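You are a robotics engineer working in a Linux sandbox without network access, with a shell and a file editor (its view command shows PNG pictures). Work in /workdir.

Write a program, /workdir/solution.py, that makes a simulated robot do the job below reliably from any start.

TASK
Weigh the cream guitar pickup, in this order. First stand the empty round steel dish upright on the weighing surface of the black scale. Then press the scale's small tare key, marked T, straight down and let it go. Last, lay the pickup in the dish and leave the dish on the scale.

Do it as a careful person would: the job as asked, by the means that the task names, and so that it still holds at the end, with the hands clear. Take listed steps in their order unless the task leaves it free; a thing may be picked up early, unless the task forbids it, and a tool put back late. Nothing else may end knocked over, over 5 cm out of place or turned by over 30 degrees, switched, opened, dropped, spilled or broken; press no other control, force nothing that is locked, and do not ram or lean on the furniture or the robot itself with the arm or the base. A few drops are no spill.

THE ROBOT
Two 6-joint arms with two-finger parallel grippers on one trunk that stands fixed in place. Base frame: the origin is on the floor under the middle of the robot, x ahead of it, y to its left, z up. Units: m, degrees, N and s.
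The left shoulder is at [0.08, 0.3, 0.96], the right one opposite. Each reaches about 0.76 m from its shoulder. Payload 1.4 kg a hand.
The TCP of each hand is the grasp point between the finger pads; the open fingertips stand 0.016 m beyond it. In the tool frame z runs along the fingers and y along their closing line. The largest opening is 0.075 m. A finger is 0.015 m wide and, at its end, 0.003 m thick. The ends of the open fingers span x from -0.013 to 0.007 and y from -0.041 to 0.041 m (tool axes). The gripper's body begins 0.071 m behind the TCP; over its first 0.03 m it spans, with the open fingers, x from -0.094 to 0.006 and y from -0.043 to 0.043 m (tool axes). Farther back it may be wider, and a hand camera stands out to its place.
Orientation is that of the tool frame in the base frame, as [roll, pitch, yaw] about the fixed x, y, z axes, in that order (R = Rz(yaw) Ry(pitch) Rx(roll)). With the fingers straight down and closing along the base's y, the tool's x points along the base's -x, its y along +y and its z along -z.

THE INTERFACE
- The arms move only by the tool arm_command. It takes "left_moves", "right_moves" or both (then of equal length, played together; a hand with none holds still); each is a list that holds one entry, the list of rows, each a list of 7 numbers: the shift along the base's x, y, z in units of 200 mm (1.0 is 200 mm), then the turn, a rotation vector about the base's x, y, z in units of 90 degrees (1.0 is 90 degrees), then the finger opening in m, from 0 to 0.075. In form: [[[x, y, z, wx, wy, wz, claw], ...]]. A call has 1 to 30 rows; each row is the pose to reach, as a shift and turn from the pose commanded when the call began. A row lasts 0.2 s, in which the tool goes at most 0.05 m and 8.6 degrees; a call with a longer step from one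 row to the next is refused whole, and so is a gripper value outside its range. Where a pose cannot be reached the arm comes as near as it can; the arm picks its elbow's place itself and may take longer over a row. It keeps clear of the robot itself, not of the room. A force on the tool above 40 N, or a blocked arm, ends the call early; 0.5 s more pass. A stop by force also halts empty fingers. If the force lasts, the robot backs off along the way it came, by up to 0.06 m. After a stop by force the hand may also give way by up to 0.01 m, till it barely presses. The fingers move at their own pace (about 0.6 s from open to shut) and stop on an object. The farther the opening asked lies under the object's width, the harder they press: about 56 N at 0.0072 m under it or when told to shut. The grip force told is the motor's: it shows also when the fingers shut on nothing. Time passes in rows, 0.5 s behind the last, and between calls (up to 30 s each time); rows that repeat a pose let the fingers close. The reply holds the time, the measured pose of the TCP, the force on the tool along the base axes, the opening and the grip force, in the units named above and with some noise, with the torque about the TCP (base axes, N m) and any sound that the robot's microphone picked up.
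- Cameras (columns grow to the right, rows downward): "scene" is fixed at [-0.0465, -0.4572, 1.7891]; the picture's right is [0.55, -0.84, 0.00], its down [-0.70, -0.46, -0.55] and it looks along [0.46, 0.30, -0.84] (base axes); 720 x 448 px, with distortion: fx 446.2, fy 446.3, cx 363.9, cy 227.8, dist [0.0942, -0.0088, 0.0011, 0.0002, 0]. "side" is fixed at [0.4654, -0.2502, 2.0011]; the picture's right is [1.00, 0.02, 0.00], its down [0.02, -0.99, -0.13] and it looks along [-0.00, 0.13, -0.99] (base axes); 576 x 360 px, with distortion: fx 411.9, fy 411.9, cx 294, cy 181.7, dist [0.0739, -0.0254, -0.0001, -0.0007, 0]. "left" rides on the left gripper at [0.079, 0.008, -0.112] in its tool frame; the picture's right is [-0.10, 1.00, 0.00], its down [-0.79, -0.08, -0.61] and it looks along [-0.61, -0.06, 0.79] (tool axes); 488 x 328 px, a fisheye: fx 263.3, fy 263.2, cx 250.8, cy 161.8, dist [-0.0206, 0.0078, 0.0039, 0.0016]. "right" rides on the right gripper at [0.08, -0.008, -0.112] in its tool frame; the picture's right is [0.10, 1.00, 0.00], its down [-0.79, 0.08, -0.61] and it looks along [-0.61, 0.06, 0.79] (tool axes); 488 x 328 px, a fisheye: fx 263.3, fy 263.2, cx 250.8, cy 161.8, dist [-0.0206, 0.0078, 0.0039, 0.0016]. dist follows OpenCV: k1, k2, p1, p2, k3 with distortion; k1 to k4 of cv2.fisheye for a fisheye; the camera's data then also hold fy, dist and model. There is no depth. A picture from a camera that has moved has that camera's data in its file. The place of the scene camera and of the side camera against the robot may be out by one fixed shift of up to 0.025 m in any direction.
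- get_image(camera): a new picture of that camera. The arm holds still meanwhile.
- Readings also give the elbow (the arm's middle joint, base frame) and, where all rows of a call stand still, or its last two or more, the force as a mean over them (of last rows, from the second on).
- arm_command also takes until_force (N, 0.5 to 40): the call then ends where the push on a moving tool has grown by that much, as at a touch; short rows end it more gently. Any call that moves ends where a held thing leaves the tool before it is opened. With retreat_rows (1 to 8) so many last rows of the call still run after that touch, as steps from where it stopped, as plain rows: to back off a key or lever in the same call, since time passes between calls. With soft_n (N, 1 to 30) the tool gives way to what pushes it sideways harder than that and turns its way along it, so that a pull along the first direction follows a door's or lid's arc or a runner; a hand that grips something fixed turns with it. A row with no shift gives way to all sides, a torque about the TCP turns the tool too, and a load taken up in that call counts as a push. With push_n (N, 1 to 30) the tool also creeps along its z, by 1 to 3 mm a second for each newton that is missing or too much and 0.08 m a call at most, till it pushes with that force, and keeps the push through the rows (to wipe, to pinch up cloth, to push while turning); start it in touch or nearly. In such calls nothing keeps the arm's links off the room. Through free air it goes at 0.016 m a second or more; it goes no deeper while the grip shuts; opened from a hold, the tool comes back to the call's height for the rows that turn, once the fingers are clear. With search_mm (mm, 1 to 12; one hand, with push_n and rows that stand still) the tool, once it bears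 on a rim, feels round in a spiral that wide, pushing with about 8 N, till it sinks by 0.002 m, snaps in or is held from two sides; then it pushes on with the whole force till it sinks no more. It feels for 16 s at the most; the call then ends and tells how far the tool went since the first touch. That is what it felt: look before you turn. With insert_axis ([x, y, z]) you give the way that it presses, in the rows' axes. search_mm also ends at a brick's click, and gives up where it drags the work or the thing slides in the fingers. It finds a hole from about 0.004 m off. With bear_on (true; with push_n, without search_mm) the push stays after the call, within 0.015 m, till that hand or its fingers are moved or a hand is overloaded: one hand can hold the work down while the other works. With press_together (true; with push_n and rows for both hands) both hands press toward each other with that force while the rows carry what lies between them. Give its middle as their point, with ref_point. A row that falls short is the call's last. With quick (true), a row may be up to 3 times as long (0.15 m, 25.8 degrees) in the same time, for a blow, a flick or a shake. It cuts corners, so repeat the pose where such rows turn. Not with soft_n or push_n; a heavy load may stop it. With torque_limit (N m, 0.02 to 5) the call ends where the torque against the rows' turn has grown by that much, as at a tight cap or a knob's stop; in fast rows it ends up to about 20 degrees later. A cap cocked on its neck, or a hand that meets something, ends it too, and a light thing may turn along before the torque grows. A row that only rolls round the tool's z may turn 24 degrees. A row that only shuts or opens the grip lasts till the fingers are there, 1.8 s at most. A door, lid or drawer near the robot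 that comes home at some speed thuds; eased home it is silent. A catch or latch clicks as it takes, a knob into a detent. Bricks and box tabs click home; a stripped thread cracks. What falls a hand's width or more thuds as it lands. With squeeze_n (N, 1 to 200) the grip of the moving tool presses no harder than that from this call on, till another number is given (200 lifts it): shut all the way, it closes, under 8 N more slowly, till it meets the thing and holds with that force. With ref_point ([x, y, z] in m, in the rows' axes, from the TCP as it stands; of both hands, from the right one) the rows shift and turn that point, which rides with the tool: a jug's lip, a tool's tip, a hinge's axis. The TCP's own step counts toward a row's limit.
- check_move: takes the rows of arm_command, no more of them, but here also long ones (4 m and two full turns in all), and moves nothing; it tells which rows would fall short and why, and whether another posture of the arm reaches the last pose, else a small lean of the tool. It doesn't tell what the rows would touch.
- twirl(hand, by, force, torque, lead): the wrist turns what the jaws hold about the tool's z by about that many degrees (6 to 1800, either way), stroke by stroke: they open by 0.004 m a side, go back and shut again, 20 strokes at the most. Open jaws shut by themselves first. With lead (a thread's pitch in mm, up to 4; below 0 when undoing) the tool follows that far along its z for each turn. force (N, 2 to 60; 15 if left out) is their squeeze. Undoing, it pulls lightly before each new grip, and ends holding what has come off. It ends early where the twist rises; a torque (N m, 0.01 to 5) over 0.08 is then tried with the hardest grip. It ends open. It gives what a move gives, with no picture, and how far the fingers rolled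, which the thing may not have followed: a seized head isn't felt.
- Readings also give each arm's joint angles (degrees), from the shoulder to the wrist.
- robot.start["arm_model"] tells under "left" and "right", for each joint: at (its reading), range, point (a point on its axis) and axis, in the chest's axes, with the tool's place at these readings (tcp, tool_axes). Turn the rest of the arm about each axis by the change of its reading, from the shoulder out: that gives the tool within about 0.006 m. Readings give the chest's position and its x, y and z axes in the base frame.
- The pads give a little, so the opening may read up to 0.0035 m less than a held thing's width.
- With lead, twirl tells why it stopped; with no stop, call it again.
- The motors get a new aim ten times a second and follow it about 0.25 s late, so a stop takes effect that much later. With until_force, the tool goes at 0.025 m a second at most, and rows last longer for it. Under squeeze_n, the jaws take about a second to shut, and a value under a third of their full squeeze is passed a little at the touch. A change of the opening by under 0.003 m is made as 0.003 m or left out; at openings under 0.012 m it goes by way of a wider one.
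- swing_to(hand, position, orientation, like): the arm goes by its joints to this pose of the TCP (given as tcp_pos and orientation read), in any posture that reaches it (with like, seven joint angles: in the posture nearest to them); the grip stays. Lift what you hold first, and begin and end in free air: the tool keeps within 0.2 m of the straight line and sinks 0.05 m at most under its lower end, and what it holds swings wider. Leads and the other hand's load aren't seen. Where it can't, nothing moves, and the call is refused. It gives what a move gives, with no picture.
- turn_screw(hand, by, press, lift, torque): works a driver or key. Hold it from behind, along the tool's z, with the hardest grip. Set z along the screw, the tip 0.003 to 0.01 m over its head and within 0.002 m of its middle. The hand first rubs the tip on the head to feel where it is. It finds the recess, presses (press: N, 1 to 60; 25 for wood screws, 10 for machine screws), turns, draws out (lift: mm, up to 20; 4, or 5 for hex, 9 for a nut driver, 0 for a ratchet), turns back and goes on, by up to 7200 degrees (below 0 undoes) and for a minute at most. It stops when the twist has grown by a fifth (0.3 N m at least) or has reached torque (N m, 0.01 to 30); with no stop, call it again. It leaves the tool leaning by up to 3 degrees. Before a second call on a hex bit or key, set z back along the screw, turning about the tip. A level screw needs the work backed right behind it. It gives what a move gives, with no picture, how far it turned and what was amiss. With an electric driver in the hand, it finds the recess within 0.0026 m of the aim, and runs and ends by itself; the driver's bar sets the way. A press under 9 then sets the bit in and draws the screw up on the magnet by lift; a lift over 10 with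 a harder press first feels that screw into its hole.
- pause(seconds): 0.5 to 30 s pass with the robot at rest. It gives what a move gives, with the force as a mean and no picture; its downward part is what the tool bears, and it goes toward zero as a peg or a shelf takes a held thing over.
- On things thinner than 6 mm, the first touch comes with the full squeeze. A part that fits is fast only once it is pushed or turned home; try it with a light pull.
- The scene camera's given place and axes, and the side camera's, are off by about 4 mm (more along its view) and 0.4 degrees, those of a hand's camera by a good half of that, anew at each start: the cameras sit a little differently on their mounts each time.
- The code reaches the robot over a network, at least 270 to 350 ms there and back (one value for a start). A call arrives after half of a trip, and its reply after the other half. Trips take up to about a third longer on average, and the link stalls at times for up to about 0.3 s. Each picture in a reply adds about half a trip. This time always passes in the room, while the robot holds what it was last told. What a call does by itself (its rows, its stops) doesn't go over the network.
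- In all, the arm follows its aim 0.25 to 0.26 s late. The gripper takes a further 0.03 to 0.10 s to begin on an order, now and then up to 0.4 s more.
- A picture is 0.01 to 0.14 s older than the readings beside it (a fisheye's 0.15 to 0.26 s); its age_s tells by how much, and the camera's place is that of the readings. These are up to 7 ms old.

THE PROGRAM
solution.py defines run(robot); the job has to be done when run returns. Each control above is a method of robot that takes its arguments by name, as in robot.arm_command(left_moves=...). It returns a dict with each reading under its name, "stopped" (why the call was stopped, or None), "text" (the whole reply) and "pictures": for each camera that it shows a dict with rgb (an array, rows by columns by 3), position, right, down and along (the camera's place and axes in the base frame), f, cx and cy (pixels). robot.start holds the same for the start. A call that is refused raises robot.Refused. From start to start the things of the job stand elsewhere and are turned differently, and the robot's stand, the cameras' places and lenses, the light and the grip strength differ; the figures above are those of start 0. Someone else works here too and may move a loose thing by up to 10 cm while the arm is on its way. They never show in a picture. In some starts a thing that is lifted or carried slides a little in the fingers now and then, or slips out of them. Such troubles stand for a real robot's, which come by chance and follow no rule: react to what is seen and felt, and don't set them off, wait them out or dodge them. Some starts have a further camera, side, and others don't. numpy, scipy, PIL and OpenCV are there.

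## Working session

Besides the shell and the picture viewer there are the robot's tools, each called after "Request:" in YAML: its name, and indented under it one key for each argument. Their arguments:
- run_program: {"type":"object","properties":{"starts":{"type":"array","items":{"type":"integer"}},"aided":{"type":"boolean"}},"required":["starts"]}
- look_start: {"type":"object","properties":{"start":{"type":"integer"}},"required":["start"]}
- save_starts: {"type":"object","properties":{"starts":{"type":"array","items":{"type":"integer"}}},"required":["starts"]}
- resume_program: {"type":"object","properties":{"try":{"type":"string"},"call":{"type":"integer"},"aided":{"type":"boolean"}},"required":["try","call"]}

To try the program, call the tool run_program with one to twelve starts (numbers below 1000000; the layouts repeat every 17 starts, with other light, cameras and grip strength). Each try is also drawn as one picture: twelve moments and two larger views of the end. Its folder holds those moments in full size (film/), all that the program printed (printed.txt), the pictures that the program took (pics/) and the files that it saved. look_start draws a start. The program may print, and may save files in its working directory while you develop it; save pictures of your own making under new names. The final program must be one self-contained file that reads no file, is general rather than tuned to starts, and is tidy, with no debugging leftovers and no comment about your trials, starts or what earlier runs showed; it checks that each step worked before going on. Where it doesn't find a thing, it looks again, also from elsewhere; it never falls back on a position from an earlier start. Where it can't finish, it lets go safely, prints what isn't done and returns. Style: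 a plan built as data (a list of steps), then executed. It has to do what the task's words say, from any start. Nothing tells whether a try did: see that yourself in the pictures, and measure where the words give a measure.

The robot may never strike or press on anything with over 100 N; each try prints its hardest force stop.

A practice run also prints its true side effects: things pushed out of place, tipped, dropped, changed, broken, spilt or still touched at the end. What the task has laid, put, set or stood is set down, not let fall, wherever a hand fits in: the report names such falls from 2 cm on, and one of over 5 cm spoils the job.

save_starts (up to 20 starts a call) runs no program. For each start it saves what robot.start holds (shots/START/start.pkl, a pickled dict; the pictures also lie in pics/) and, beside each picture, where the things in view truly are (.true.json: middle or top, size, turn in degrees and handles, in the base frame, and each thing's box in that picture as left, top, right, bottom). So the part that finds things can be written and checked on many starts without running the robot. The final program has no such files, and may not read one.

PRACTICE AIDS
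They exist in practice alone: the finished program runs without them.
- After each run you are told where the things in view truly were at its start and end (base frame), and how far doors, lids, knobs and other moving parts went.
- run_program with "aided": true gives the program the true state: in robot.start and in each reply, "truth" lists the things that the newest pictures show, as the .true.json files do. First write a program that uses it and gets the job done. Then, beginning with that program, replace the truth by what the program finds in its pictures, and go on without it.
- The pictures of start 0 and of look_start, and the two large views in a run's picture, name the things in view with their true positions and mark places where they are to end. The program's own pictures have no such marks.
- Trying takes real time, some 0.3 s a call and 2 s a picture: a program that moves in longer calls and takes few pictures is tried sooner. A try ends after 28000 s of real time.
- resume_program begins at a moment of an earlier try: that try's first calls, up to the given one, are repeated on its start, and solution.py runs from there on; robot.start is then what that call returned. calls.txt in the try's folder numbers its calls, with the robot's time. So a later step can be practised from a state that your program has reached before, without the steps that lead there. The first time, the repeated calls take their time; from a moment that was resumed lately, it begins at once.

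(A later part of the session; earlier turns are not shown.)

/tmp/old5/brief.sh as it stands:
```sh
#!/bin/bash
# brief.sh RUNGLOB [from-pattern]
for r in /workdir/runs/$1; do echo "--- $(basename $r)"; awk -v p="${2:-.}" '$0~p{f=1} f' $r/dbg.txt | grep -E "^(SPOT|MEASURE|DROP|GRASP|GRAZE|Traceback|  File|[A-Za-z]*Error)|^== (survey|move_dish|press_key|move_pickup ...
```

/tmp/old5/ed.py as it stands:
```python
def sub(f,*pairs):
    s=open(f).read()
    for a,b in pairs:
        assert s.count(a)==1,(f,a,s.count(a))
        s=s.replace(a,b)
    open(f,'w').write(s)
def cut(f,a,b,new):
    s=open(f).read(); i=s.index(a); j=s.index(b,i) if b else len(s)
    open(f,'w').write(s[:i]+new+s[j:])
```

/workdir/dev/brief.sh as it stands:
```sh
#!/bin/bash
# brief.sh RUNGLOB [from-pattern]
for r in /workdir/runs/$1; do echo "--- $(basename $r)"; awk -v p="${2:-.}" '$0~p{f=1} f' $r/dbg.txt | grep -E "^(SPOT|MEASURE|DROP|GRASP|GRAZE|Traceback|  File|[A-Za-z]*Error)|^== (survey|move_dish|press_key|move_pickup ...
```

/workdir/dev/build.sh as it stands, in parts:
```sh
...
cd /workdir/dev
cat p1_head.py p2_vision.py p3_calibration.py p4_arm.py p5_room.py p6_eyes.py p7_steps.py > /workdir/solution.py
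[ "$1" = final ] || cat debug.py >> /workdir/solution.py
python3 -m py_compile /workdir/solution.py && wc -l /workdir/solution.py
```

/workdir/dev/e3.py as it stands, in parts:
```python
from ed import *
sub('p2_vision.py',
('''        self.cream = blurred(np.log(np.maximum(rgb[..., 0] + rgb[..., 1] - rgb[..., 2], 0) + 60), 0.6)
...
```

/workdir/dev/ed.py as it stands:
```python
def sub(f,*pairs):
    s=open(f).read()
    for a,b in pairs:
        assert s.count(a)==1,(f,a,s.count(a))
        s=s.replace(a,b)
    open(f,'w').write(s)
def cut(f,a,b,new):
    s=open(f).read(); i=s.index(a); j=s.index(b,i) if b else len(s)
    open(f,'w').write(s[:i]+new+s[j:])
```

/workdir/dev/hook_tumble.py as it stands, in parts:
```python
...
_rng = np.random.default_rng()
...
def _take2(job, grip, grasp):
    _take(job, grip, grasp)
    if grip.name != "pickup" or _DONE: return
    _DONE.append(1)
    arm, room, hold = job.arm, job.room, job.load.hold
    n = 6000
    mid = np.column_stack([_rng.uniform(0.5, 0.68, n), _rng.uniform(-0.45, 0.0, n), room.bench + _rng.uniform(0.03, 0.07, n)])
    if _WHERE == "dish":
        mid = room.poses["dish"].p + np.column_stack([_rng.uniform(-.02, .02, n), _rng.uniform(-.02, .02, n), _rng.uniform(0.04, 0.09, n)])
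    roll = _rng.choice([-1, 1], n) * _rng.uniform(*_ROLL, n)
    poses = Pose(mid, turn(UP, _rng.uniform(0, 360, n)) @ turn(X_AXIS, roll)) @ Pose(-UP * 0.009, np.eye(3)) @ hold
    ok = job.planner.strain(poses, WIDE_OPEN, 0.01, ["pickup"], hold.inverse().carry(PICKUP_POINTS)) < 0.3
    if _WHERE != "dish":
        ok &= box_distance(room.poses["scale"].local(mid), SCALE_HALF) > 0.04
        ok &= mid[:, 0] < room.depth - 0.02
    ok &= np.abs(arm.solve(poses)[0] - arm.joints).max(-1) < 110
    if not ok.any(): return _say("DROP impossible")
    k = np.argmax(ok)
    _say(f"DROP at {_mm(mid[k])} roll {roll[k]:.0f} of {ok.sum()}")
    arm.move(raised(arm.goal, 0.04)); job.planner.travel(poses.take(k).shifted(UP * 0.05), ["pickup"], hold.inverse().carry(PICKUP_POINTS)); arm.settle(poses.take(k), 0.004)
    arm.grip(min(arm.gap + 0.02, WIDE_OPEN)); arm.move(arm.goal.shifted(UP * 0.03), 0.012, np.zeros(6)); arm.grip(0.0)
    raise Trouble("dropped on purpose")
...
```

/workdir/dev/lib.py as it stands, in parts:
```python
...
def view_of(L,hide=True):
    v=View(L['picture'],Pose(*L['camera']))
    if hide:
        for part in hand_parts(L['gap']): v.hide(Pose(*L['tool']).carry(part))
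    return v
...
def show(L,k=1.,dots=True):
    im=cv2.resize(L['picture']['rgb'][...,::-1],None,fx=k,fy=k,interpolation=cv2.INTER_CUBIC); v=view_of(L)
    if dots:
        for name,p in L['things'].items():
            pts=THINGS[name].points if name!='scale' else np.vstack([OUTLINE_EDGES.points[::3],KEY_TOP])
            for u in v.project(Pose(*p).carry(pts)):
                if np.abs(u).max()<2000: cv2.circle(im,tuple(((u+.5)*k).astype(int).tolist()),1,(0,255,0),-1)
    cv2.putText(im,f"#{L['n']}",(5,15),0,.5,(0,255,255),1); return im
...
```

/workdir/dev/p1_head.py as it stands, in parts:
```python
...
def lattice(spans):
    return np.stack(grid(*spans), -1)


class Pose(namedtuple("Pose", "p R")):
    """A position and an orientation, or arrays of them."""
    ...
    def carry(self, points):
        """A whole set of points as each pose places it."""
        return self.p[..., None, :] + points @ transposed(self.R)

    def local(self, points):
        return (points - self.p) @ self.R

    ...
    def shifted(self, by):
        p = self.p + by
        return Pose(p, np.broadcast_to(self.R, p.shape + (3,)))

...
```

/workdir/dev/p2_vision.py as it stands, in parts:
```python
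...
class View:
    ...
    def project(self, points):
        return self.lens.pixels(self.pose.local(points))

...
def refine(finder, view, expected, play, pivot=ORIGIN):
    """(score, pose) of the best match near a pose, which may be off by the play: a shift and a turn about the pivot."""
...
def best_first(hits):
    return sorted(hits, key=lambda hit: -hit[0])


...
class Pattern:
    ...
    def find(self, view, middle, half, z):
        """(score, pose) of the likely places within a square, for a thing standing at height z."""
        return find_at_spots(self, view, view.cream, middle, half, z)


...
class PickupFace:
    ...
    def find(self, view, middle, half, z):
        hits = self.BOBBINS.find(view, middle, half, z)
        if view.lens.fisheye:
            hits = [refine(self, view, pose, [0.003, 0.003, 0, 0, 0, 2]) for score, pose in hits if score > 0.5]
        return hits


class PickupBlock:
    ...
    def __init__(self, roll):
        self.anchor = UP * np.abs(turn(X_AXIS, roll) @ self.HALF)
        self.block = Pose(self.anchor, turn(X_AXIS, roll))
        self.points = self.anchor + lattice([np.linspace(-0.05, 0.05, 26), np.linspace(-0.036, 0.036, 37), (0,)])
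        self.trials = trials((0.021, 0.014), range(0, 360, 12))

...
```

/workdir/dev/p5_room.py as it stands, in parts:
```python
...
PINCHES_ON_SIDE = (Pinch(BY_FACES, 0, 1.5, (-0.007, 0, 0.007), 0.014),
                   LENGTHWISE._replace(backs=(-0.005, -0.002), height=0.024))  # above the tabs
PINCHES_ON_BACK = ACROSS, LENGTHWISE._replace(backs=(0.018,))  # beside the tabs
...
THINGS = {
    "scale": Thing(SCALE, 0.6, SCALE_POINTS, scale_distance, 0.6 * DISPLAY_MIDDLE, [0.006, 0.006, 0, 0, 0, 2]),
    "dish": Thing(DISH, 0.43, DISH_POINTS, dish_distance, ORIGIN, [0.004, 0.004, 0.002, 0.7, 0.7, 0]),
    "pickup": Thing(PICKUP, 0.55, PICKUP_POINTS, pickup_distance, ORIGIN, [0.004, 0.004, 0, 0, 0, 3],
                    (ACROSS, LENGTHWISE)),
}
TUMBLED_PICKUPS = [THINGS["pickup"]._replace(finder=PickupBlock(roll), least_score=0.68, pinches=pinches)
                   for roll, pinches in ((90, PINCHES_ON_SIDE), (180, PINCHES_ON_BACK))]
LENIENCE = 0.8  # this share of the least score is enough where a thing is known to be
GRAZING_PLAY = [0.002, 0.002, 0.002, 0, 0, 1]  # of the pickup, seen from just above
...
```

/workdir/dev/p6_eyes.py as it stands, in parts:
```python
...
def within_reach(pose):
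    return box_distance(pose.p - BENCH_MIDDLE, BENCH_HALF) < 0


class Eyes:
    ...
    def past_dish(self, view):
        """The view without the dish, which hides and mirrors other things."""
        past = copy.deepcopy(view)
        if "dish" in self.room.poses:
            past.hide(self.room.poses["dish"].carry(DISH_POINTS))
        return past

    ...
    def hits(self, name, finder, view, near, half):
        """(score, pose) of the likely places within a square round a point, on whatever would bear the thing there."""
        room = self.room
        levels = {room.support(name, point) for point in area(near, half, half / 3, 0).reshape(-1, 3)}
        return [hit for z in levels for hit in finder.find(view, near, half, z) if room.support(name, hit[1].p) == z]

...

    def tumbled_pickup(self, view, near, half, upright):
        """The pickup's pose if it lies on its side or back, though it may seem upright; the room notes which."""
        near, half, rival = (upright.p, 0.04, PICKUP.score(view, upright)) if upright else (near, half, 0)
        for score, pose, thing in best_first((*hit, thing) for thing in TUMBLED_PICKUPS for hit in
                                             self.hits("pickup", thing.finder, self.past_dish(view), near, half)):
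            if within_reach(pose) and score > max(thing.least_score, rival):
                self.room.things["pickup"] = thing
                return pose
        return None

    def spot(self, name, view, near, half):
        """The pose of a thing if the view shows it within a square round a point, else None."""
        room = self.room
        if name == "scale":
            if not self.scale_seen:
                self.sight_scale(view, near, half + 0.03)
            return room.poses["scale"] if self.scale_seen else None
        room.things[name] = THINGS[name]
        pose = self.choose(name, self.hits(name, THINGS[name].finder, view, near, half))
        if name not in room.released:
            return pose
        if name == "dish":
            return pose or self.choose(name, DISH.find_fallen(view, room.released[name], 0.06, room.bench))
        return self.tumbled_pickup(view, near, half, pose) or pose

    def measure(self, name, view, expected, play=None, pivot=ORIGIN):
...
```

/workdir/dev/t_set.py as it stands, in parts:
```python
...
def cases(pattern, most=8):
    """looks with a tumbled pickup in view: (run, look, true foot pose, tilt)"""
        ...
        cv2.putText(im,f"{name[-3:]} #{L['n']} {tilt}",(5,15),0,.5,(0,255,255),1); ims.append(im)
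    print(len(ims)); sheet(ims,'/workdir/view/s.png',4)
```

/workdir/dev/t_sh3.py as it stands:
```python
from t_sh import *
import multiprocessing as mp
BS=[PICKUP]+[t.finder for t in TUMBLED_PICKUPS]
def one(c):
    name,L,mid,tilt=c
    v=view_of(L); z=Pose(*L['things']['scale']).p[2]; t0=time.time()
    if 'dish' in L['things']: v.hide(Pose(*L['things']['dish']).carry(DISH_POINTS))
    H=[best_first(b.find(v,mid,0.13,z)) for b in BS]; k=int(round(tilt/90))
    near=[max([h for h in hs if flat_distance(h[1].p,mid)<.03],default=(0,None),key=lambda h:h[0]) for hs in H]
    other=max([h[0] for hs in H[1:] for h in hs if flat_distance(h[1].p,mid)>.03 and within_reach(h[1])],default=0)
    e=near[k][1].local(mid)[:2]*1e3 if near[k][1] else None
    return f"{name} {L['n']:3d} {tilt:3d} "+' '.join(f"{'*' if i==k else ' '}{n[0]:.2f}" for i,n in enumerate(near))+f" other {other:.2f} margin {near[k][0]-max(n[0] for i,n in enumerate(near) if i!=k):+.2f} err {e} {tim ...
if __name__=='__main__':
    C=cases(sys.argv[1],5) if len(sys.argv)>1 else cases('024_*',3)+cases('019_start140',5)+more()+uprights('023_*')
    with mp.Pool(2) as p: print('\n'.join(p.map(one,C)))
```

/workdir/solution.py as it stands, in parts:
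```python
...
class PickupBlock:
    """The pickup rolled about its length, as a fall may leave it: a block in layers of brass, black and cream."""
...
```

```bash
cd /workdir/dev; cat > t_one.py <<'E'
from t_sh import *
name,L,mid,tilt=[c for c in cases('024_start152',3) if c[1]['n']==94][0]
v=view_of(L); z=Pose(*L['things']['scale']).p[2]; b=TUMBLED_PICKUPS[0].finder
s,p=best_first(b.find(v,mid,0.13,z))[0]
print(p.local(mid))
for d in np.arange(-.01,.035,.005): print(round(d,3), refine(b,v,p.shifted(p.R[:,0]*d),[1e-5,.002,0,0,0,2])[0])
im=show(L,2,False)
for q,c in ((p,(0,0,255)),(p.shifted(p.R[:,0]*p.local(mid)[0]),(0,255,0))):
    for u in v.project((q@b.block).carry(lattice([(-h,h) for h in b.HALF]))): cv2.circle(im,tuple(((u+.5)*2).astype(int).tolist()),2,c,-1)
cv2.imwrite('/workdir/view/s.png',im)
E
python3 t_one.py
```

```text
[ 0.02 -0.    0.02]
-0.01 0.7588991464116909
-0.005 0.772328103436925
0.0 0.7766602939747578
0.005 0.7729651365835443
0.01 0.767788203320067
0.015 0.7666878246159186
0.02 0.7614084878360208
0.025 0.7543168317641139
0.03 0.7323856927397855
```

View /workdir/view/s.png

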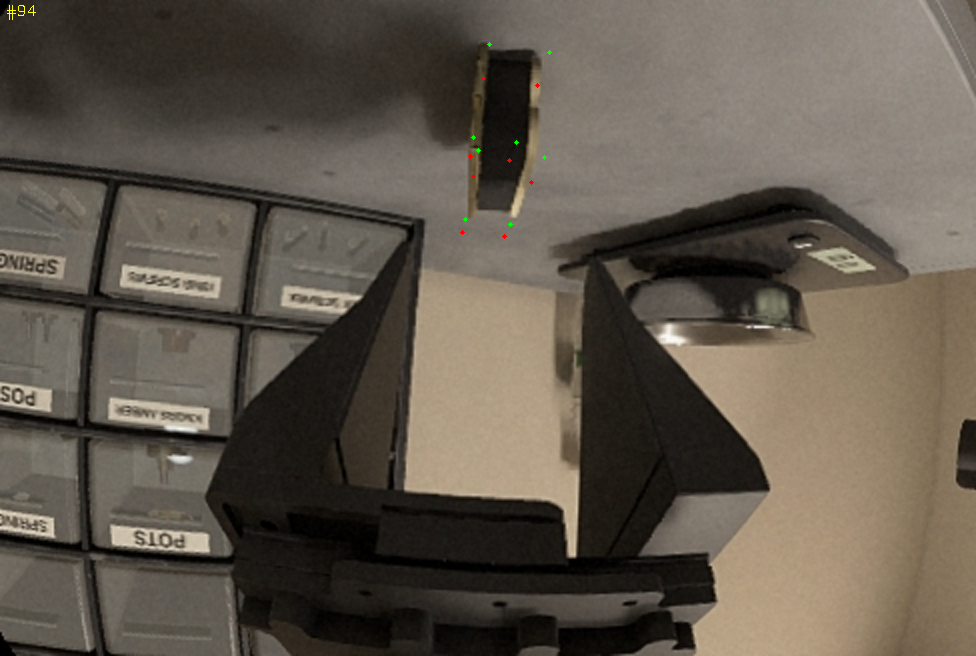

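```bash
cd /workdir/dev; python3 - <<'E'
from ed import *
sub('p2_vision.py',('np.linspace(-0.05, 0.05, 26), np.linspace(-0.036, 0.036, 37)','np.linspace(-0.064, 0.064, 27), np.linspace(-0.04, 0.04, 37)'))
E
export OMP_NUM_THREADS=1 OPENBLAS_NUM_THREADS=1; timeout 400 python3 t_sh3.py
```

```text
start152  92  91  0.00 *0.78  0.43 other 0.45 margin +0.36 err [-4.52 -1.32] 6s
start152  94  91  0.00 *0.74  0.00 other 0.51 margin +0.74 err [ 4.37 -1.58] 9s
start152 104 180  0.44  0.64 *0.91 other 0.00 margin +0.26 err [-0.6 -2. ] 4s
start154  80 180  0.45  0.62 *0.91 other 0.50 margin +0.29 err [-5.06  2.17] 3s
start155  77 180  0.39  0.53 *0.73 other 0.00 margin +0.20 err [ 0.25 -1.68] 4s
start155  86 180  0.00  0.58 *0.73 other 0.47 margin +0.15 err [ 1.2  -0.58] 7s
start155  92 180  0.22  0.62 *0.76 other 0.43 margin +0.14 err [-1.64  0.95] 6s
start156  81 180  0.38  0.52 *0.92 other 0.47 margin +0.40 err [2.31 2.72] 4s
start156  86 180  0.43  0.47 *0.88 other 0.47 margin +0.40 err [1.45 2.51] 8s
start156  96 180  0.00  0.68 *0.90 other 0.45 margin +0.22 err [-2.47 -1.43] 7s
start140  74  91  0.00 *0.80  0.55 other 0.49 margin +0.25 err [0.28 1.7 ] 7s
start140  81  91  0.30 *0.80  0.69 other 0.00 margin +0.10 err [1.25 1.82] 6s
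start140  83  91  0.00 *0.72  0.54 other 0.45 margin +0.18 err [2.11 1.61] 10s
start140  89  91  0.00 *0.72  0.47 other 0.48 margin +0.24 err [5.62 0.15] 6s
start140  95  91  0.00 *0.77  0.52 other 0.45 margin +0.26 err [1.89 1.97] 9s
2009  74  90  0.00 *0.87  0.68 other 0.58 margin +0.19 err [ 2.82 -0.95] 8s
2009  89  90  0.00 *0.85  0.65 other 0.50 margin +0.20 err [ 2.45 -2.17] 6s
2009 102  90  0.00 *0.81  0.59 other 0.00 margin +0.21 err [-0.04 -2.15] 5s
2009 123  90  0.00 *0.82  0.60 other 0.55 margin +0.22 err [ 1.31 -1.77] 8s
tart2006  11   0 *0.79  0.46  0.67 other 0.00 margin +0.12 err [0.02 0.02] 5s
tart2007  11   0 *0.78  0.53  0.74 other 0.51 margin +0.04 err [ 0.   -0.22] 6s
tart2008  11   0 *0.90  0.42  0.70 other 0.50 margin +0.20 err [-0.01 -0.04] 8s
tart2009  11   0 *0.89  0.52  0.73 other 0.58 margin +0.16 err [-0. -0.] 9s
tart2010  11   0 *0.87  0.39  0.73 other 0.42 margin +0.14 err [-0.02 -0.03] 10s
tart2011  11   0 *0.80  0.36  0.52 other 0.42 margin +0.28 err [-0. -0.] 5s
tart2012  11   0 *0.73  0.44  0.69 other 0.55 margin +0.04 err [-0.05  0.06] 7s
tart2013  11   0 *0.91  0.00  0.57 other 0.43 margin +0.34 err [-0.04 -0.04] 6s
tart2014  11   0 *0.87  0.00  0.59 other 0.00 margin +0.28 err [ 0. -0.] 4s
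tart2015  11   0 *0.89  0.38  0.62 other 0.50 margin +0.27 err [0.04 0.03] 8s
tart2016  11   0 *0.94  0.39  0.63 other 0.42 margin +0.31 err [ 0.05 -0.  ] 8s
tart2017  26   0 *0.86  0.00  0.52 other 0.40 margin +0.35 err [-0.05  0.02] 4s
```

```bash
cd /workdir/dev; cat > e4.py <<'E'
from ed import *
cut('p5_room.py','TUMBLED_PICKUPS =','LENIENCE','''ON_SIDE, ON_BACK = (THINGS["pickup"]._replace(finder=PickupBlock(roll), least_score=0.65, pinches=pinches)
                    for roll, pinches in ((90, PINCHES_ON_SIDE), (180, PINCHES_ON_BACK)))
''')
cut('p6_eyes.py','    def tumbled_pickup','    def spot','''    def tumbled_pickup(self, view, near, half, *postures):
        """The pickup's pose if it lies within the square in one of these ways; the room notes which."""
        past = self.past_dish(view)
        for score, pose, thing in best_first((*hit, thing) for thing in postures
                                             for hit in self.hits("pickup", thing.finder, past, near, half)):
            if within_reach(pose) and score > thing.least_score:
                self.room.things["pickup"] = thing
                return pose
        return None

''')
sub('p6_eyes.py',('''        return self.tumbled_pickup(view, near, half, pose) or pose
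''','''        if pose:  # its face on edge may pass for its top
            return self.tumbled_pickup(view, pose.p, 0.04, ON_SIDE) or pose
        return self.tumbled_pickup(view, near, half, ON_SIDE, ON_BACK)
'''))
sub('debug.py',('TUMBLED_PICKUPS','(ON_SIDE, ON_BACK)'))
sub('t_sh3.py',('TUMBLED_PICKUPS','(ON_SIDE, ON_BACK)'))
sub('hook_tumble.py',('_rng.uniform(0.03, 0.07, n)','_rng.uniform(0.025, 0.05, n)'),('_rng.uniform(0.5, 0.68, n)','_rng.uniform(0.52, 0.7, n)'),('k = np.argmax(ok)','k = np.argmax(ok * (mid[:, 0] - 3 * mid[:, 2] + 4 + _rng.uniform(0, .1, n)))'))
E
python3 e4.py
./build.sh; cat hook_tumble.py >> ../solution.py; echo '_WHERE, _ROLL = "bench", (65, 95)' >> ../solution.py; python3 -c "
import sys; sys.path.insert(0,'/workdir'); import os; os.chdir('/tmp'); import solution"
```

```text
1577 /workdir/solution.py
```

Request:
run_program:
  starts: [157,158,159,160,161,162,163,164]
  aided: true

```text
start 157: the program ran to its end; ended at 252 s after 104 calls; force stops 0; side effects: none; picture: runs/025_start157/film.png
truly, at the start (base frame, m): steel parts dish middle [0.614, -0.358, 0.921], turned 29.0 degrees; bench scale pan top [0.572, -0.02, 0.918], turned -90.0 degrees; bench scale tare button middle [0.468, -0.075, 0.919], slid to -0.0 (shut 0.0, open 0.002); cream humbucker pickup middle [0.501, -0.218, 0.909], turned 178.0 degrees; parts dish top [0.614, -0.358, 0.914], turned 29.0 degrees; bench scale middle [0.554, -0.02, 0.909], turned -90.0 degrees
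truly, at the end (base frame, m): steel parts dish middle [0.568, -0.016, 0.939], turned 48.0 degrees; bench scale pan top [0.572, -0.02, 0.918], turned -90.0 degrees; bench scale tare button middle [0.468, -0.075, 0.919], slid to -0.0 (shut 0.0, open 0.002); cream humbucker pickup middle [0.565, -0.018, 0.941], turned 119.0 degrees; parts dish top [0.568, -0.016, 0.932], turned 48.0 degrees; bench scale middle [0.554, -0.02, 0.909], turned -90.0 degrees; amber control knob middle [0.795, -0.362, 0.993], turned -180.0 degrees; third second parts cabinet drawer middle [0.813, -0.361, 1.002], slid to 0.0 (shut 0.0, open 0.125); second second parts cabinet drawer middle [0.813, -0.361, 1.075], slid to 0.0 (shut 0.0, open 0.125); third left parts cabinet drawer middle [0.813, -0.264, 1.002], slid to 0.0 (shut 0.0, open 0.125); second left parts cabinet drawer middle [0.813, -0.264, 1.075], slid to 0.0 (shut 0.0, open 0.125); bottom second parts cabinet drawer middle [0.813, -0.361, 0.929], slid to 0.0 (shut 0.0, open 0.125); third third parts cabinet drawer middle [0.813, -0.458, 1.002], slid to 0.0 (shut 0.0, open 0.125); second third parts cabinet drawer middle [0.813, -0.458, 1.075], slid to 0.0 (shut 0.0, open 0.125); top second parts cabinet drawer middle [0.813, -0.361, 1.148], slid to 0.0 (shut 0.0, open 0.125); bottom left parts cabinet drawer middle [0.813, -0.264, 0.929], slid to 0.0 (shut 0.0, open 0.125)
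truly, parts that move: bench scale tare button slides from 0 (shut) to 2 (open) mm: -0 at the start, -0 to 2 on the way, -0 at the end; third second parts cabinet drawer slides from 0 (shut) to 125 (open) mm: 0 at the start, 0 to 0 on the way, 0 at the end; second second parts cabinet drawer slides from 0 (shut) to 125 (open) mm: 0 at the start, 0 to 0 on the way, 0 at the end; third left parts cabinet drawer slides from 0 (shut) to 125 (open) mm: 0 at the start, 0 to 0 on the way, 0 at the end; second left parts cabinet drawer slides from 0 (shut) to 125 (open) mm: 0 at the start, 0 to 0 on the way, 0 at the end; bottom second parts cabinet drawer slides from 0 (shut) to 125 (open) mm: 0 at the start, 0 to 0 on the way, 0 at the end; third third parts cabinet drawer slides from 0 (shut) to 125 (open) mm: 0 at the start, 0 to 0 on the way, 0 at the end; bottom left parts cabinet drawer slides from 0 (shut) to 125 (open) mm: 0 at the start, 0 to 0 on the way, 0 at the end
Trying to lay the pickup in the dish: dropped on purpose.
Done: the pickup lies in the dish on the tared scale.

start 158: the program ran to its end; ended at 261 s after 108 calls; force stops 0; side effects: none; picture: runs/025_start158/film.png
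truly, at the start (base frame, m): steel parts dish middle [0.557, -0.398, 0.921], turned 130.0 degrees; bench scale pan top [0.608, 0.012, 0.918], turned -90.0 degrees; bench scale tare button middle [0.504, -0.043, 0.919], slid to -0.0 (shut 0.0, open 0.002); cream humbucker pickup middle [0.625, -0.155, 0.909], turned 149.0 degrees; parts dish top [0.557, -0.398, 0.914], turned 130.0 degrees; bench scale middle [0.59, 0.012, 0.909], turned -90.0 degrees
truly, at the end (base frame, m): steel parts dish middle [0.609, 0.015, 0.939], turned -166.0 degrees; bench scale pan top [0.608, 0.012, 0.918], turned -90.0 degrees; bench scale tare button middle [0.504, -0.043, 0.919], slid to -0.0 (shut 0.0, open 0.002); cream humbucker pickup middle [0.608, 0.015, 0.941], turned 124.0 degrees; parts dish top [0.609, 0.015, 0.932], turned -166.0 degrees; bench scale middle [0.59, 0.012, 0.909], turned -90.0 degrees; amber control knob middle [0.795, -0.362, 0.993], turned -180.0 degrees; black control knob middle [0.794, -0.265, 0.993], turned -180.0 degrees; neck screw middle [0.778, -0.268, 0.915], turned -171.0 degrees; third second parts cabinet drawer middle [0.813, -0.361, 1.002], slid to 0.0 (shut 0.0, open 0.125); second second parts cabinet drawer middle [0.813, -0.361, 1.075], slid to 0.0 (shut 0.0, open 0.125); third left parts cabinet drawer middle [0.813, -0.264, 1.002], slid to 0.0 (shut 0.0, open 0.125); bottom second parts cabinet drawer middle [0.813, -0.361, 0.929], slid to 0.0 (shut 0.0, open 0.125); second left parts cabinet drawer middle [0.813, -0.264, 1.075], slid to 0.0 (shut 0.0, open 0.125); third third parts cabinet drawer middle [0.813, -0.458, 1.002], slid to 0.0 (shut 0.0, open 0.125); second third parts cabinet drawer middle [0.813, -0.458, 1.075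], slid to 0.0 (shut 0.0, open 0.125)
truly, parts that move: bench scale tare button slides from 0 (shut) to 2 (open) mm: -0 at the start, -0 to 2 on the way, -0 at the end; third second parts cabinet drawer slides from 0 (shut) to 125 (open) mm: 0 at the start, 0 to 0 on the way, 0 at the end; second second parts cabinet drawer slides from 0 (shut) to 125 (open) mm: 0 at the start, 0 to 0 on the way, 0 at the end; third left parts cabinet drawer slides from 0 (shut) to 125 (open) mm: 0 at the start, 0 to 0 on the way, 0 at the end; bottom second parts cabinet drawer slides from 0 (shut) to 125 (open) mm: 0 at the start, 0 to 0 on the way, 0 at the end; bottom left parts cabinet drawer slides from 0 (shut) to 125 (open) mm: 0 at the start, 0 to 0 on the way, 0 at the end; second left parts cabinet drawer slides from 0 (shut) to 125 (open) mm: 0 at the start, 0 to 0 on the way, 0 at the end; top left parts cabinet drawer slides from 0 (shut) to 125 (open) mm: 0 at the start, 0 to 0 on the way, 0 at the end
Trying to lay the pickup in the dish: dropped on purpose.
Done: the pickup lies in the dish on the tared scale.

start 159: the program ran to its end; ended at 296 s after 116 calls; force stops 0; side effects: none; picture: runs/025_start159/film.png
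truly, at the start (base frame, m): steel parts dish middle [0.628, -0.339, 0.921], turned -91.0 degrees; bench scale pan top [0.608, 0.014, 0.918], turned -90.0 degrees; bench scale tare button middle [0.504, -0.041, 0.919], slid to -0.0 (shut 0.0, open 0.002); cream humbucker pickup middle [0.692, -0.163, 0.909], turned -100.0 degrees; parts dish top [0.628, -0.339, 0.914], turned -91.0 degrees; bench scale middle [0.59, 0.014, 0.909], turned -90.0 degrees; neck screw middle [0.778, -0.268, 0.915], turned -171.0 degrees; bottom left parts cabinet drawer middle [0.813, -0.264, 0.929], slid to 0.0 (shut 0.0, open 0.125); bottom second parts cabinet drawer middle [0.813, -0.361, 0.929], slid to 0.0 (shut 0.0, open 0.125); third left parts cabinet drawer middle [0.813, -0.264, 1.002], slid to 0.0 (shut 0.0, open 0.125); third second parts cabinet drawer middle [0.813, -0.361, 1.002], slid to 0.0 (shut 0.0, open 0.125); right cupboard door middle [0.457, -0.425, 0.47], turned to 0.0 degrees (shut 0.0, open 105.0); tremolo spring middle [0.8, -0.482, 0.916], turned -171.0 degrees; spare bridge post middle [0.8, -0.459, 0.995], turned -171.0 degrees; tremolo spring middle [0.812, -0.458, 0.916], turned -180.0 degrees; bottom third parts cabinet drawer middle [0.813, -0.458, 0.929], slid to 0.0 (shut 0.0, open 0.125)
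truly, at the end (base frame, m): steel parts dish middle [0.606, 0.019, 0.939], turned -41.0 degrees; bench scale pan top [0.608, 0.014, 0.918], turned -90.0 degrees; bench scale tare button middle [0.504, -0.041, 0.919], slid to -0.0 (shut 0.0, open 0.002); cream humbucker pickup middle [0.612, 0.017, 0.95], turned -149.0 degrees; parts dish top [0.606, 0.019, 0.932], turned -41.0 degrees; bench scale middle [0.59, 0.014, 0.909], turned -90.0 degrees; amber control knob middle [0.795, -0.362, 0.993], turned -180.0 degrees; neck screw middle [0.778, -0.268, 0.915], turned -171.0 degrees; third second parts cabinet drawer middle [0.813, -0.361, 1.002], slid to 0.0 (shut 0.0, open 0.125); second second parts cabinet drawer middle [0.813, -0.361, 1.075], slid to 0.0 (shut 0.0, open 0.125); third left parts cabinet drawer middle [0.813, -0.264, 1.002], slid to 0.0 (shut 0.0, open 0.125); bottom second parts cabinet drawer middle [0.813, -0.361, 0.929], slid to 0.0 (shut 0.0, open 0.125); second left parts cabinet drawer middle [0.813, -0.264, 1.075], slid to 0.0 (shut 0.0, open 0.125); third third parts cabinet drawer middle [0.813, -0.458, 1.002], slid to 0.0 (shut 0.0, open 0.125); second third parts cabinet drawer middle [0.813, -0.458, 1.075], slid to 0.0 (shut 0.0, open 0.125); top second parts cabinet drawer middle [0.813, -0.361, 1.148], slid to 0.0 (shut 0.0, open 0.125)
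truly, parts that move: bench scale tare button slides from 0 (shut) to 2 (open) mm: -0 at the start, -0 to 2 on the way, -0 at the end; bottom left parts cabinet drawer slides from 0 (shut) to 125 (open) mm: 0 at the start, 0 to 0 on the way, 0 at the end; bottom second parts cabinet drawer slides from 0 (shut) to 125 (open) mm: 0 at the start, 0 to 0 on the way, 0 at the end; third left parts cabinet drawer slides from 0 (shut) to 125 (open) mm: 0 at the start, 0 to 0 on the way, 0 at the end; third second parts cabinet drawer slides from 0 (shut) to 125 (open) mm: 0 at the start, 0 to 0 on the way, 0 at the end; right cupboard door turns from 0 (shut) to 105 (open) degrees: 0 at the start, 0 to 0 on the way, 0 at the end; bottom third parts cabinet drawer slides from 0 (shut) to 125 (open) mm: 0 at the start, 0 to 0 on the way, 0 at the end; second left parts cabinet drawer slides from 0 (shut) to 125 (open) mm: 0 at the start, 0 to 0 on the way, 0 at the end
Trying to lay the pickup in the dish: dropped on purpose.
Done: the pickup lies in the dish on the tared scale.

start 160: the program ran to its end; ended at 236 s after 97 calls; force stops 0; side effects: none; picture: runs/025_start160/film.png
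truly, at the start (base frame, m): steel parts dish middle [0.524, -0.393, 0.921], turned -161.0 degrees; bench scale pan top [0.608, -0.061, 0.918], turned -90.0 degrees; bench scale tare button middle [0.504, -0.116, 0.919], slid to -0.0 (shut 0.0, open 0.002); cream humbucker pickup middle [0.571, -0.197, 0.909], turned -154.0 degrees; parts dish top [0.524, -0.393, 0.914], turned -161.0 degrees; bench scale middle [0.59, -0.061, 0.909], turned -90.0 degrees
truly, at the end (base frame, m): steel parts dish middle [0.612, -0.06, 0.939], turned -146.0 degrees; bench scale pan top [0.608, -0.061, 0.918], turned -90.0 degrees; bench scale tare button middle [0.504, -0.116, 0.919], slid to -0.0 (shut 0.0, open 0.002); cream humbucker pickup middle [0.623, -0.054, 0.941], turned -157.0 degrees; parts dish top [0.612, -0.06, 0.932], turned -146.0 degrees; bench scale middle [0.59, -0.061, 0.909], turned -90.0 degrees; third second parts cabinet drawer middle [0.813, -0.361, 1.002], slid to 0.0 (shut 0.0, open 0.125); second second parts cabinet drawer middle [0.813, -0.361, 1.075], slid to 0.0 (shut 0.0, open 0.125); third left parts cabinet drawer middle [0.813, -0.264, 1.002], slid to 0.0 (shut 0.0, open 0.125); bottom second parts cabinet drawer middle [0.813, -0.361, 0.929], slid to 0.0 (shut 0.0, open 0.125); second left parts cabinet drawer middle [0.813, -0.264, 1.075], slid to 0.0 (shut 0.0, open 0.125); third third parts cabinet drawer middle [0.813, -0.458, 1.002], slid to 0.0 (shut 0.0, open 0.125); second third parts cabinet drawer middle [0.813, -0.458, 1.075], slid to 0.0 (shut 0.0, open 0.125); top second parts cabinet drawer middle [0.813, -0.361, 1.148], slid to 0.0 (shut 0.0, open 0.125); bottom left parts cabinet drawer middle [0.813, -0.264, 0.929],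 slid to 0.0 (shut 0.0, open 0.125); bottom third parts cabinet drawer middle [0.813, -0.458, 0.929], slid to 0.0 (shut 0.0, open 0.125)
truly, parts that move: bench scale tare button slides from 0 (shut) to 2 (open) mm: -0 at the start, -0 to 2 on the way, -0 at the end; third second parts cabinet drawer slides from 0 (shut) to 125 (open) mm: 0 at the start, 0 to 0 on the way, 0 at the end; second second parts cabinet drawer slides from 0 (shut) to 125 (open) mm: 0 at the start, 0 to 0 on the way, 0 at the end; third left parts cabinet drawer slides from 0 (shut) to 125 (open) mm: 0 at the start, 0 to 0 on the way, 0 at the end; second left parts cabinet drawer slides from 0 (shut) to 125 (open) mm: 0 at the start, 0 to 0 on the way, 0 at the end; bottom second parts cabinet drawer slides from 0 (shut) to 125 (open) mm: 0 at the start, 0 to 0 on the way, 0 at the end; third third parts cabinet drawer slides from 0 (shut) to 125 (open) mm: 0 at the start, 0 to 0 on the way, 0 at the end; bottom left parts cabinet drawer slides from 0 (shut) to 125 (open) mm: 0 at the start, 0 to 0 on the way, 0 at the end
Trying to lay the pickup in the dish: dropped on purpose.
Done: the pickup lies in the dish on the tared scale.

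start 161: the program ran to its end; ended at 249 s after 104 calls; force stops 0; side effects: none; picture: runs/025_start161/film.png
truly, at the start (base frame, m): steel parts dish middle [0.654, -0.394, 0.921], turned -20.0 degrees; bench scale pan top [0.603, -0.07, 0.918], turned -90.0 degrees; bench scale tare button middle [0.499, -0.125, 0.919], slid to -0.0 (shut 0.0, open 0.002); cream humbucker pickup middle [0.64, -0.206, 0.909], turned -145.0 degrees; parts dish top [0.654, -0.394, 0.914], turned -20.0 degrees; bench scale middle [0.585, -0.07, 0.909], turned -90.0 degrees
truly, at the end (base frame, m): steel parts dish middle [0.603, -0.067, 0.939], turned -7.0 degrees; bench scale pan top [0.603, -0.07, 0.918], turned -90.0 degrees; bench scale tare button middle [0.499, -0.125, 0.919], slid to -0.0 (shut 0.0, open 0.002); cream humbucker pickup middle [0.607, -0.064, 0.941], turned -157.0 degrees; parts dish top [0.603, -0.067, 0.932], turned -7.0 degrees; bench scale middle [0.585, -0.07, 0.909], turned -90.0 degrees; black control knob middle [0.844, -0.315, 0.993], turned -180.0 degrees; third left parts cabinet drawer middle [0.863, -0.314, 1.002], slid to 0.0 (shut 0.0, open 0.125)
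truly, parts that move: bench scale tare button slides from 0 (shut) to 2 (open) mm: -0 at the start, -0 to 2 on the way, -0 at the end; third left parts cabinet drawer slides from 0 (shut) to 125 (open) mm: 0 at the start, 0 to 0 on the way, 0 at the end; bottom left parts cabinet drawer slides from 0 (shut) to 125 (open) mm: 0 at the start, 0 to 0 on the way, 0 at the end; second left parts cabinet drawer slides from 0 (shut) to 125 (open) mm: 0 at the start, 0 to 0 on the way, 0 at the end; top left parts cabinet drawer slides from 0 (shut) to 125 (open) mm: 0 at the start, 0 to 0 on the way, 0 at the end; third second parts cabinet drawer slides from 0 (shut) to 125 (open) mm: 0 at the start, 0 to 0 on the way, 0 at the end; bottom second parts cabinet drawer slides from 0 (shut) to 125 (open) mm: 0 at the start, 0 to 0 on the way, 0 at the end; second second parts cabinet drawer slides from 0 (shut) to 125 (open) mm: 0 at the start, 0 to 0 on the way, 0 at the end
Trying to lay the pickup in the dish: dropped on purpose.
Done: the pickup lies in the dish on the tared scale.

start 162: the program ran to its end; ended at 234 s after 93 calls; force stops 0; side effects: none; picture: runs/025_start162/film.png
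truly, at the start (base frame, m): steel parts dish middle [0.523, -0.419, 0.921], turned -44.0 degrees; bench scale pan top [0.608, -0.073, 0.918], turned -90.0 degrees; bench scale tare button middle [0.504, -0.128, 0.919], slid to -0.0 (shut 0.0, open 0.002); cream humbucker pickup middle [0.514, -0.241, 0.909], turned -161.0 degrees; parts dish top [0.523, -0.419, 0.914], turned -44.0 degrees; bench scale middle [0.59, -0.073, 0.909], turned -90.0 degrees
truly, at the end (base frame, m): steel parts dish middle [0.608, -0.076, 0.939], turned 4.0 degrees; bench scale pan top [0.608, -0.073, 0.918], turned -90.0 degrees; bench scale tare button middle [0.504, -0.128, 0.919], slid to -0.0 (shut 0.0, open 0.002); cream humbucker pickup middle [0.603, -0.077, 0.941], turned -157.0 degrees; parts dish top [0.608, -0.076, 0.932], turned 4.0 degrees; bench scale middle [0.59, -0.073, 0.909], turned -90.0 degrees; amber control knob middle [0.795, -0.362, 0.993], turned -180.0 degrees; black control knob middle [0.794, -0.265, 0.993], turned -180.0 degrees; neck screw middle [0.778, -0.268, 0.915], turned -171.0 degrees; third second parts cabinet drawer middle [0.813, -0.361, 1.002], slid to 0.0 (shut 0.0, open 0.125); second second parts cabinet drawer middle [0.813, -0.361, 1.075], slid to 0.0 (shut 0.0, open 0.125); third left parts cabinet drawer middle [0.813, -0.264, 1.002], slid to 0.0 (shut 0.0, open 0.125); second left parts cabinet drawer middle [0.813, -0.264, 1.075], slid to 0.0 (shut 0.0, open 0.125); bottom second parts cabinet drawer middle [0.813, -0.361, 0.929], slid to 0.0 (shut 0.0, open 0.125); third third parts cabinet drawer middle [0.813, -0.458, 1.002], slid to 0.0 (shut 0.0, open 0.125); second third parts cabinet drawer middle [0.813, -0.458, 1.075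], slid to 0.0 (shut 0.0, open 0.125)
truly, parts that move: bench scale tare button slides from 0 (shut) to 2 (open) mm: -0 at the start, -0 to 2 on the way, -0 at the end; third second parts cabinet drawer slides from 0 (shut) to 125 (open) mm: 0 at the start, 0 to 0 on the way, 0 at the end; second second parts cabinet drawer slides from 0 (shut) to 125 (open) mm: 0 at the start, 0 to 0 on the way, 0 at the end; third left parts cabinet drawer slides from 0 (shut) to 125 (open) mm: 0 at the start, 0 to 0 on the way, 0 at the end; second left parts cabinet drawer slides from 0 (shut) to 125 (open) mm: 0 at the start, 0 to 0 on the way, 0 at the end; bottom second parts cabinet drawer slides from 0 (shut) to 125 (open) mm: 0 at the start, 0 to 0 on the way, 0 at the end; bottom left parts cabinet drawer slides from 0 (shut) to 125 (open) mm: 0 at the start, 0 to 0 on the way, 0 at the end; top left parts cabinet drawer slides from 0 (shut) to 125 (open) mm: 0 at the start, 0 to 0 on the way, 0 at the end
Trying to lay the pickup in the dish: dropped on purpose.
Done: the pickup lies in the dish on the tared scale.

start 163: the program ran to its end; ended at 257 s after 109 calls; force stops 0; side effects: none; picture: runs/025_start163/film.png
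truly, at the start (base frame, m): steel parts dish middle [0.568, -0.487, 0.921], turned 156.0 degrees; bench scale pan top [0.608, -0.116, 0.918], turned -90.0 degrees; bench scale tare button middle [0.504, -0.171, 0.919], slid to -0.0 (shut 0.0, open 0.002); cream humbucker pickup middle [0.535, -0.326, 0.909], turned 26.0 degrees; parts dish top [0.568, -0.487, 0.914], turned 156.0 degrees
truly, at the end (base frame, m): steel parts dish middle [0.606, -0.114, 0.939], turned -172.0 degrees; bench scale pan top [0.608, -0.116, 0.918], turned -90.0 degrees; bench scale tare button middle [0.504, -0.171, 0.919], slid to -0.0 (shut 0.0, open 0.002); cream humbucker pickup middle [0.603, -0.116, 0.941], turned 110.0 degrees; parts dish top [0.606, -0.114, 0.932], turned -172.0 degrees; bench scale middle [0.59, -0.116, 0.909], turned -90.0 degrees; potentiometer middle [0.794, -0.362, 1.073], turned 180.0 degrees; amber control knob middle [0.795, -0.362, 0.993], turned -180.0 degrees; potentiometer middle [0.794, -0.265, 1.073], turned 180.0 degrees; black control knob middle [0.794, -0.265, 0.993], turned -180.0 degrees; neck screw middle [0.778, -0.268, 0.915], turned -171.0 degrees; third second parts cabinet drawer middle [0.813, -0.361, 1.002], slid to 0.0 (shut 0.0, open 0.125); second second parts cabinet drawer middle [0.813, -0.361, 1.075], slid to 0.0 (shut 0.0, open 0.125); third left parts cabinet drawer middle [0.813, -0.264, 1.002], slid to 0.0 (shut 0.0, open 0.125); second left parts cabinet drawer middle [0.813, -0.264, 1.075], slid to 0.0 (shut 0.0, open 0.125); bottom second parts cabinet drawer middle [0.813, -0.361, 0.929], slid to 0.0 (shut 0.0, open 0.125)
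truly, parts that move: bench scale tare button slides from 0 (shut) to 2 (open) mm: -0 at the start, -0 to 2 on the way, -0 at the end; third second parts cabinet drawer slides from 0 (shut) to 125 (open) mm: 0 at the start, 0 to 0 on the way, 0 at the end; second second parts cabinet drawer slides from 0 (shut) to 125 (open) mm: 0 at the start, 0 to 0 on the way, 0 at the end; third left parts cabinet drawer slides from 0 (shut) to 125 (open) mm: 0 at the start, 0 to 0 on the way, 0 at the end; bottom second parts cabinet drawer slides from 0 (shut) to 125 (open) mm: 0 at the start, 0 to 0 on the way, 0 at the end; second left parts cabinet drawer slides from 0 (shut) to 125 (open) mm: 0 at the start, 0 to 0 on the way, 0 at the end; bottom left parts cabinet drawer slides from 0 (shut) to 125 (open) mm: 0 at the start, 0 to 0 on the way, 0 at the end; top left parts cabinet drawer slides from 0 (shut) to 125 (open) mm: 0 at the start, 0 to 0 on the way, 0 at the end
Trying to lay the pickup in the dish: dropped on purpose.
Done: the pickup lies in the dish on the tared scale.

start 164: the program ran to its end; ended at 243 s after 104 calls; force stops 0; side effects: none; picture: runs/025_start164/film.png
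truly, at the start (base frame, m): steel parts dish middle [0.553, -0.414, 0.921], turned 30.0 degrees; bench scale pan top [0.608, 0.014, 0.918], turned -90.0 degrees; bench scale tare button middle [0.504, -0.041, 0.919], slid to -0.0 (shut 0.0, open 0.002); cream humbucker pickup middle [0.573, -0.165, 0.909], turned -174.0 degrees; parts dish top [0.553, -0.414, 0.914], turned 30.0 degrees; bench scale middle [0.59, 0.014, 0.909], turned -90.0 degrees
truly, at the end (base frame, m): steel parts dish middle [0.611, 0.016, 0.939], turned 103.0 degrees; bench scale pan top [0.608, 0.014, 0.918], turned -90.0 degrees; bench scale tare button middle [0.504, -0.041, 0.919], slid to -0.0 (shut 0.0, open 0.002); cream humbucker pickup middle [0.612, 0.018, 0.941], turned -150.0 degrees; parts dish top [0.611, 0.016, 0.932], turned 103.0 degrees; bench scale middle [0.59, 0.014, 0.909], turned -90.0 degrees; potentiometer middle [0.794, -0.362, 1.073], turned 180.0 degrees; amber control knob middle [0.795, -0.362, 0.993], turned -180.0 degrees; potentiometer middle [0.794, -0.265, 1.073], turned 180.0 degrees; black control knob middle [0.794, -0.265, 0.993], turned -180.0 degrees; third second parts cabinet drawer middle [0.813, -0.361, 1.002], slid to 0.0 (shut 0.0, open 0.125); second second parts cabinet drawer middle [0.813, -0.361, 1.075], slid to 0.0 (shut 0.0, open 0.125); third left parts cabinet drawer middle [0.813, -0.264, 1.002], slid to 0.0 (shut 0.0, open 0.125); second left parts cabinet drawer middle [0.813, -0.264, 1.075], slid to 0.0 (shut 0.0, open 0.125); bottom second parts cabinet drawer middle [0.813, -0.361, 0.929], slid to 0.0 (shut 0.0, open 0.125); third third parts cabinet drawer middle [0.813, -0.458, 1.002], slid to 0.0 (shut 0.0, open 0.125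)
truly, parts that move: bench scale tare button slides from 0 (shut) to 2 (open) mm: -0 at the start, -0 to 2 on the way, -0 at the end; third second parts cabinet drawer slides from 0 (shut) to 125 (open) mm: 0 at the start, 0 to 0 on the way, 0 at the end; second second parts cabinet drawer slides from 0 (shut) to 125 (open) mm: 0 at the start, 0 to 0 on the way, 0 at the end; third left parts cabinet drawer slides from 0 (shut) to 125 (open) mm: 0 at the start, 0 to 0 on the way, 0 at the end; second left parts cabinet drawer slides from 0 (shut) to 125 (open) mm: 0 at the start, 0 to 0 on the way, 0 at the end; bottom second parts cabinet drawer slides from 0 (shut) to 125 (open) mm: 0 at the start, 0 to 0 on the way, 0 at the end; third third parts cabinet drawer slides from 0 (shut) to 125 (open) mm: 0 at the start, 0 to 0 on the way, 0 at the end; bottom left parts cabinet drawer slides from 0 (shut) to 125 (open) mm: 0 at the start, 0 to 0 on the way, 0 at the end
Trying to lay the pickup in the dish: dropped on purpose.
Done: the pickup lies in the dish on the tared scale.
```

```bash
cd /workdir/dev; ./brief.sh "025_*" "^DROP" | grep -v " dish " | cut -c1-110
```

```text
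--- 025_start157
DROP at [ 587.9 -427.9  949.2] roll 65 of 11
== move_pickup TROUBLE dropped on purpose
SPOT pickup [ 611.1 -430.2  902. ] 87.3 score 0.89  ERR [ 2.4 -1.9  0. ] true tilt 0
GRASP cost 1.4 opening=0.075
MEASURE #79 pickup score 0.84 [ 614.5 -429.4  902. ] tilt 0.0 ERR [ 5.9 -1.1  0. ] true tilt 0
GRAZE score 0.73 shift in camera axes [ 2.6  0.8 -5.2]
SPOT pickup [568.3 -12.5 934. ] 119.1 score 0.79  ERR [3.2 3.8 0. ] true tilt 0
--- 025_start158
DROP at [ 598.4 -209.6  948.6] roll -66 of 6
== move_pickup TROUBLE dropped on purpose
SPOT pickup [ 622.3 -191.9  902.2] 134.6 score 0.80  ERR [-1.1  0.   0. ] true tilt 0
GRASP cost 2.7 opening=0.075
MEASURE #80 pickup score 0.85 [ 627.4 -192.4  902.2] tilt 0.0 ERR [ 3.4 -0.5 -0.2] true tilt 0
GRAZE score 0.73 shift in camera axes [ 0.6  0.7 -2.2]
SPOT pickup [597.4  22.9 934.7] 124.8 score 0.88  ERR [0.8 1.6 0. ] true tilt 0
--- 025_start159
DROP at [ 625.  -223.6  935.6] roll 95 of 45
== move_pickup TROUBLE dropped on purpose
SPOT pickup [ 628.1 -220.1  904.1] 167.5 score 0.68 SIDE ERR [ 0.6  0.9 -9. ] true tilt 91
GRASP cost 0.4 opening=0.05
MEASURE #86 pickup score 0.61 [ 625.4 -220.5  904.1] tilt 0.0 ERR [-2.1  0.5 -9. ] true tilt 91
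SPOT pickup None
SPOT pickup None
--- 025_start160
DROP at [ 568.2 -274.   954. ] roll 67 of 3
== move_pickup TROUBLE dropped on purpose
SPOT pickup [ 572.  -254.7  905.1] 162.7 score 0.87  ERR [0.9 0.3 0. ] true tilt 0
GRASP cost 1.3 opening=0.058
MEASURE #75 pickup score 0.83 [ 572.2 -255.2  905.1] tilt 0.0 ERR [ 1.  -0.2  0. ] true tilt 0
SPOT pickup [630.7 -50.2 937.1] 22.6 score 0.79  ERR [3.7 3.  0. ] true tilt 0
--- 025_start161
DROP at [ 528.1 -324.5  952.1] roll 67 of 1
== move_pickup TROUBLE dropped on purpose
SPOT pickup [ 542.4 -300.2  902.8] 157.5 score 0.89  ERR [1.3 0.  0. ] true tilt 0
GRASP cost 1.0 opening=0.058
MEASURE #79 pickup score 0.85 [ 539.8 -301.5  902.8] tilt 0.0 ERR [-1.3 -1.3  0. ] true tilt 0
SPOT pickup [599.  -63.5 934.8] 23.0 score 0.74  ERR [2.9 2.  0. ] true tilt 0
--- 025_start162
DROP at [ 576.2 -330.9  953.6] roll -68 of 8
== move_pickup TROUBLE dropped on purpose
SPOT pickup [ 592.6 -345.   904. ] 18.5 score 0.89  ERR [ 2.  -1.5  0. ] true tilt 0
GRASP cost 1.3 opening=0.058
MEASURE #72 pickup score 0.77 [ 597.5 -342.   904. ] tilt 0.0 ERR [6.8 1.5 0. ] true tilt 0
SPOT pickup [609.8 -72.5 936. ] 22.1 score 0.86  ERR [1.6 3.1 0. ] true tilt 0
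--- 025_start163
DROP at [ 623.  -298.5  948.4] roll -65 of 9
== move_pickup TROUBLE dropped on purpose
SPOT pickup [ 639.  -311.5  899.2] 61.0 score 0.86  ERR [ 2.2 -2.2  0. ] true tilt 0
GRASP cost 1.4 opening=0.075
MEASURE #81 pickup score 0.87 [ 639.3 -307.6  899.2] tilt 0.0 ERR [2.5 1.7 0. ] true tilt 0
GRAZE score 0.85 shift in camera axes [-2.2  0.6 -3.8]
SPOT pickup [ 591.  -113.   931.2] 110.4 score 0.89  ERR [3.4 1.1 0. ] true tilt 0
--- 025_start164
DROP at [ 554.4 -216.1  950.9] roll -65 of 1
== move_pickup TROUBLE dropped on purpose
SPOT pickup [ 557.5 -240.3  901.2] 1.8 score 0.92  ERR [-1.2 -3.1  0. ] true tilt 0
GRASP cost 2.0 opening=0.058
MEASURE #82 pickup score 0.74 [ 559.9 -240.4  901.2] tilt 0.0 ERR [ 1.2 -3.2  0. ] true tilt 0
SPOT pickup [628.3  23.3 933.2] 28.7 score 0.80  ERR [5.8 4.7 0. ] true tilt 0
```

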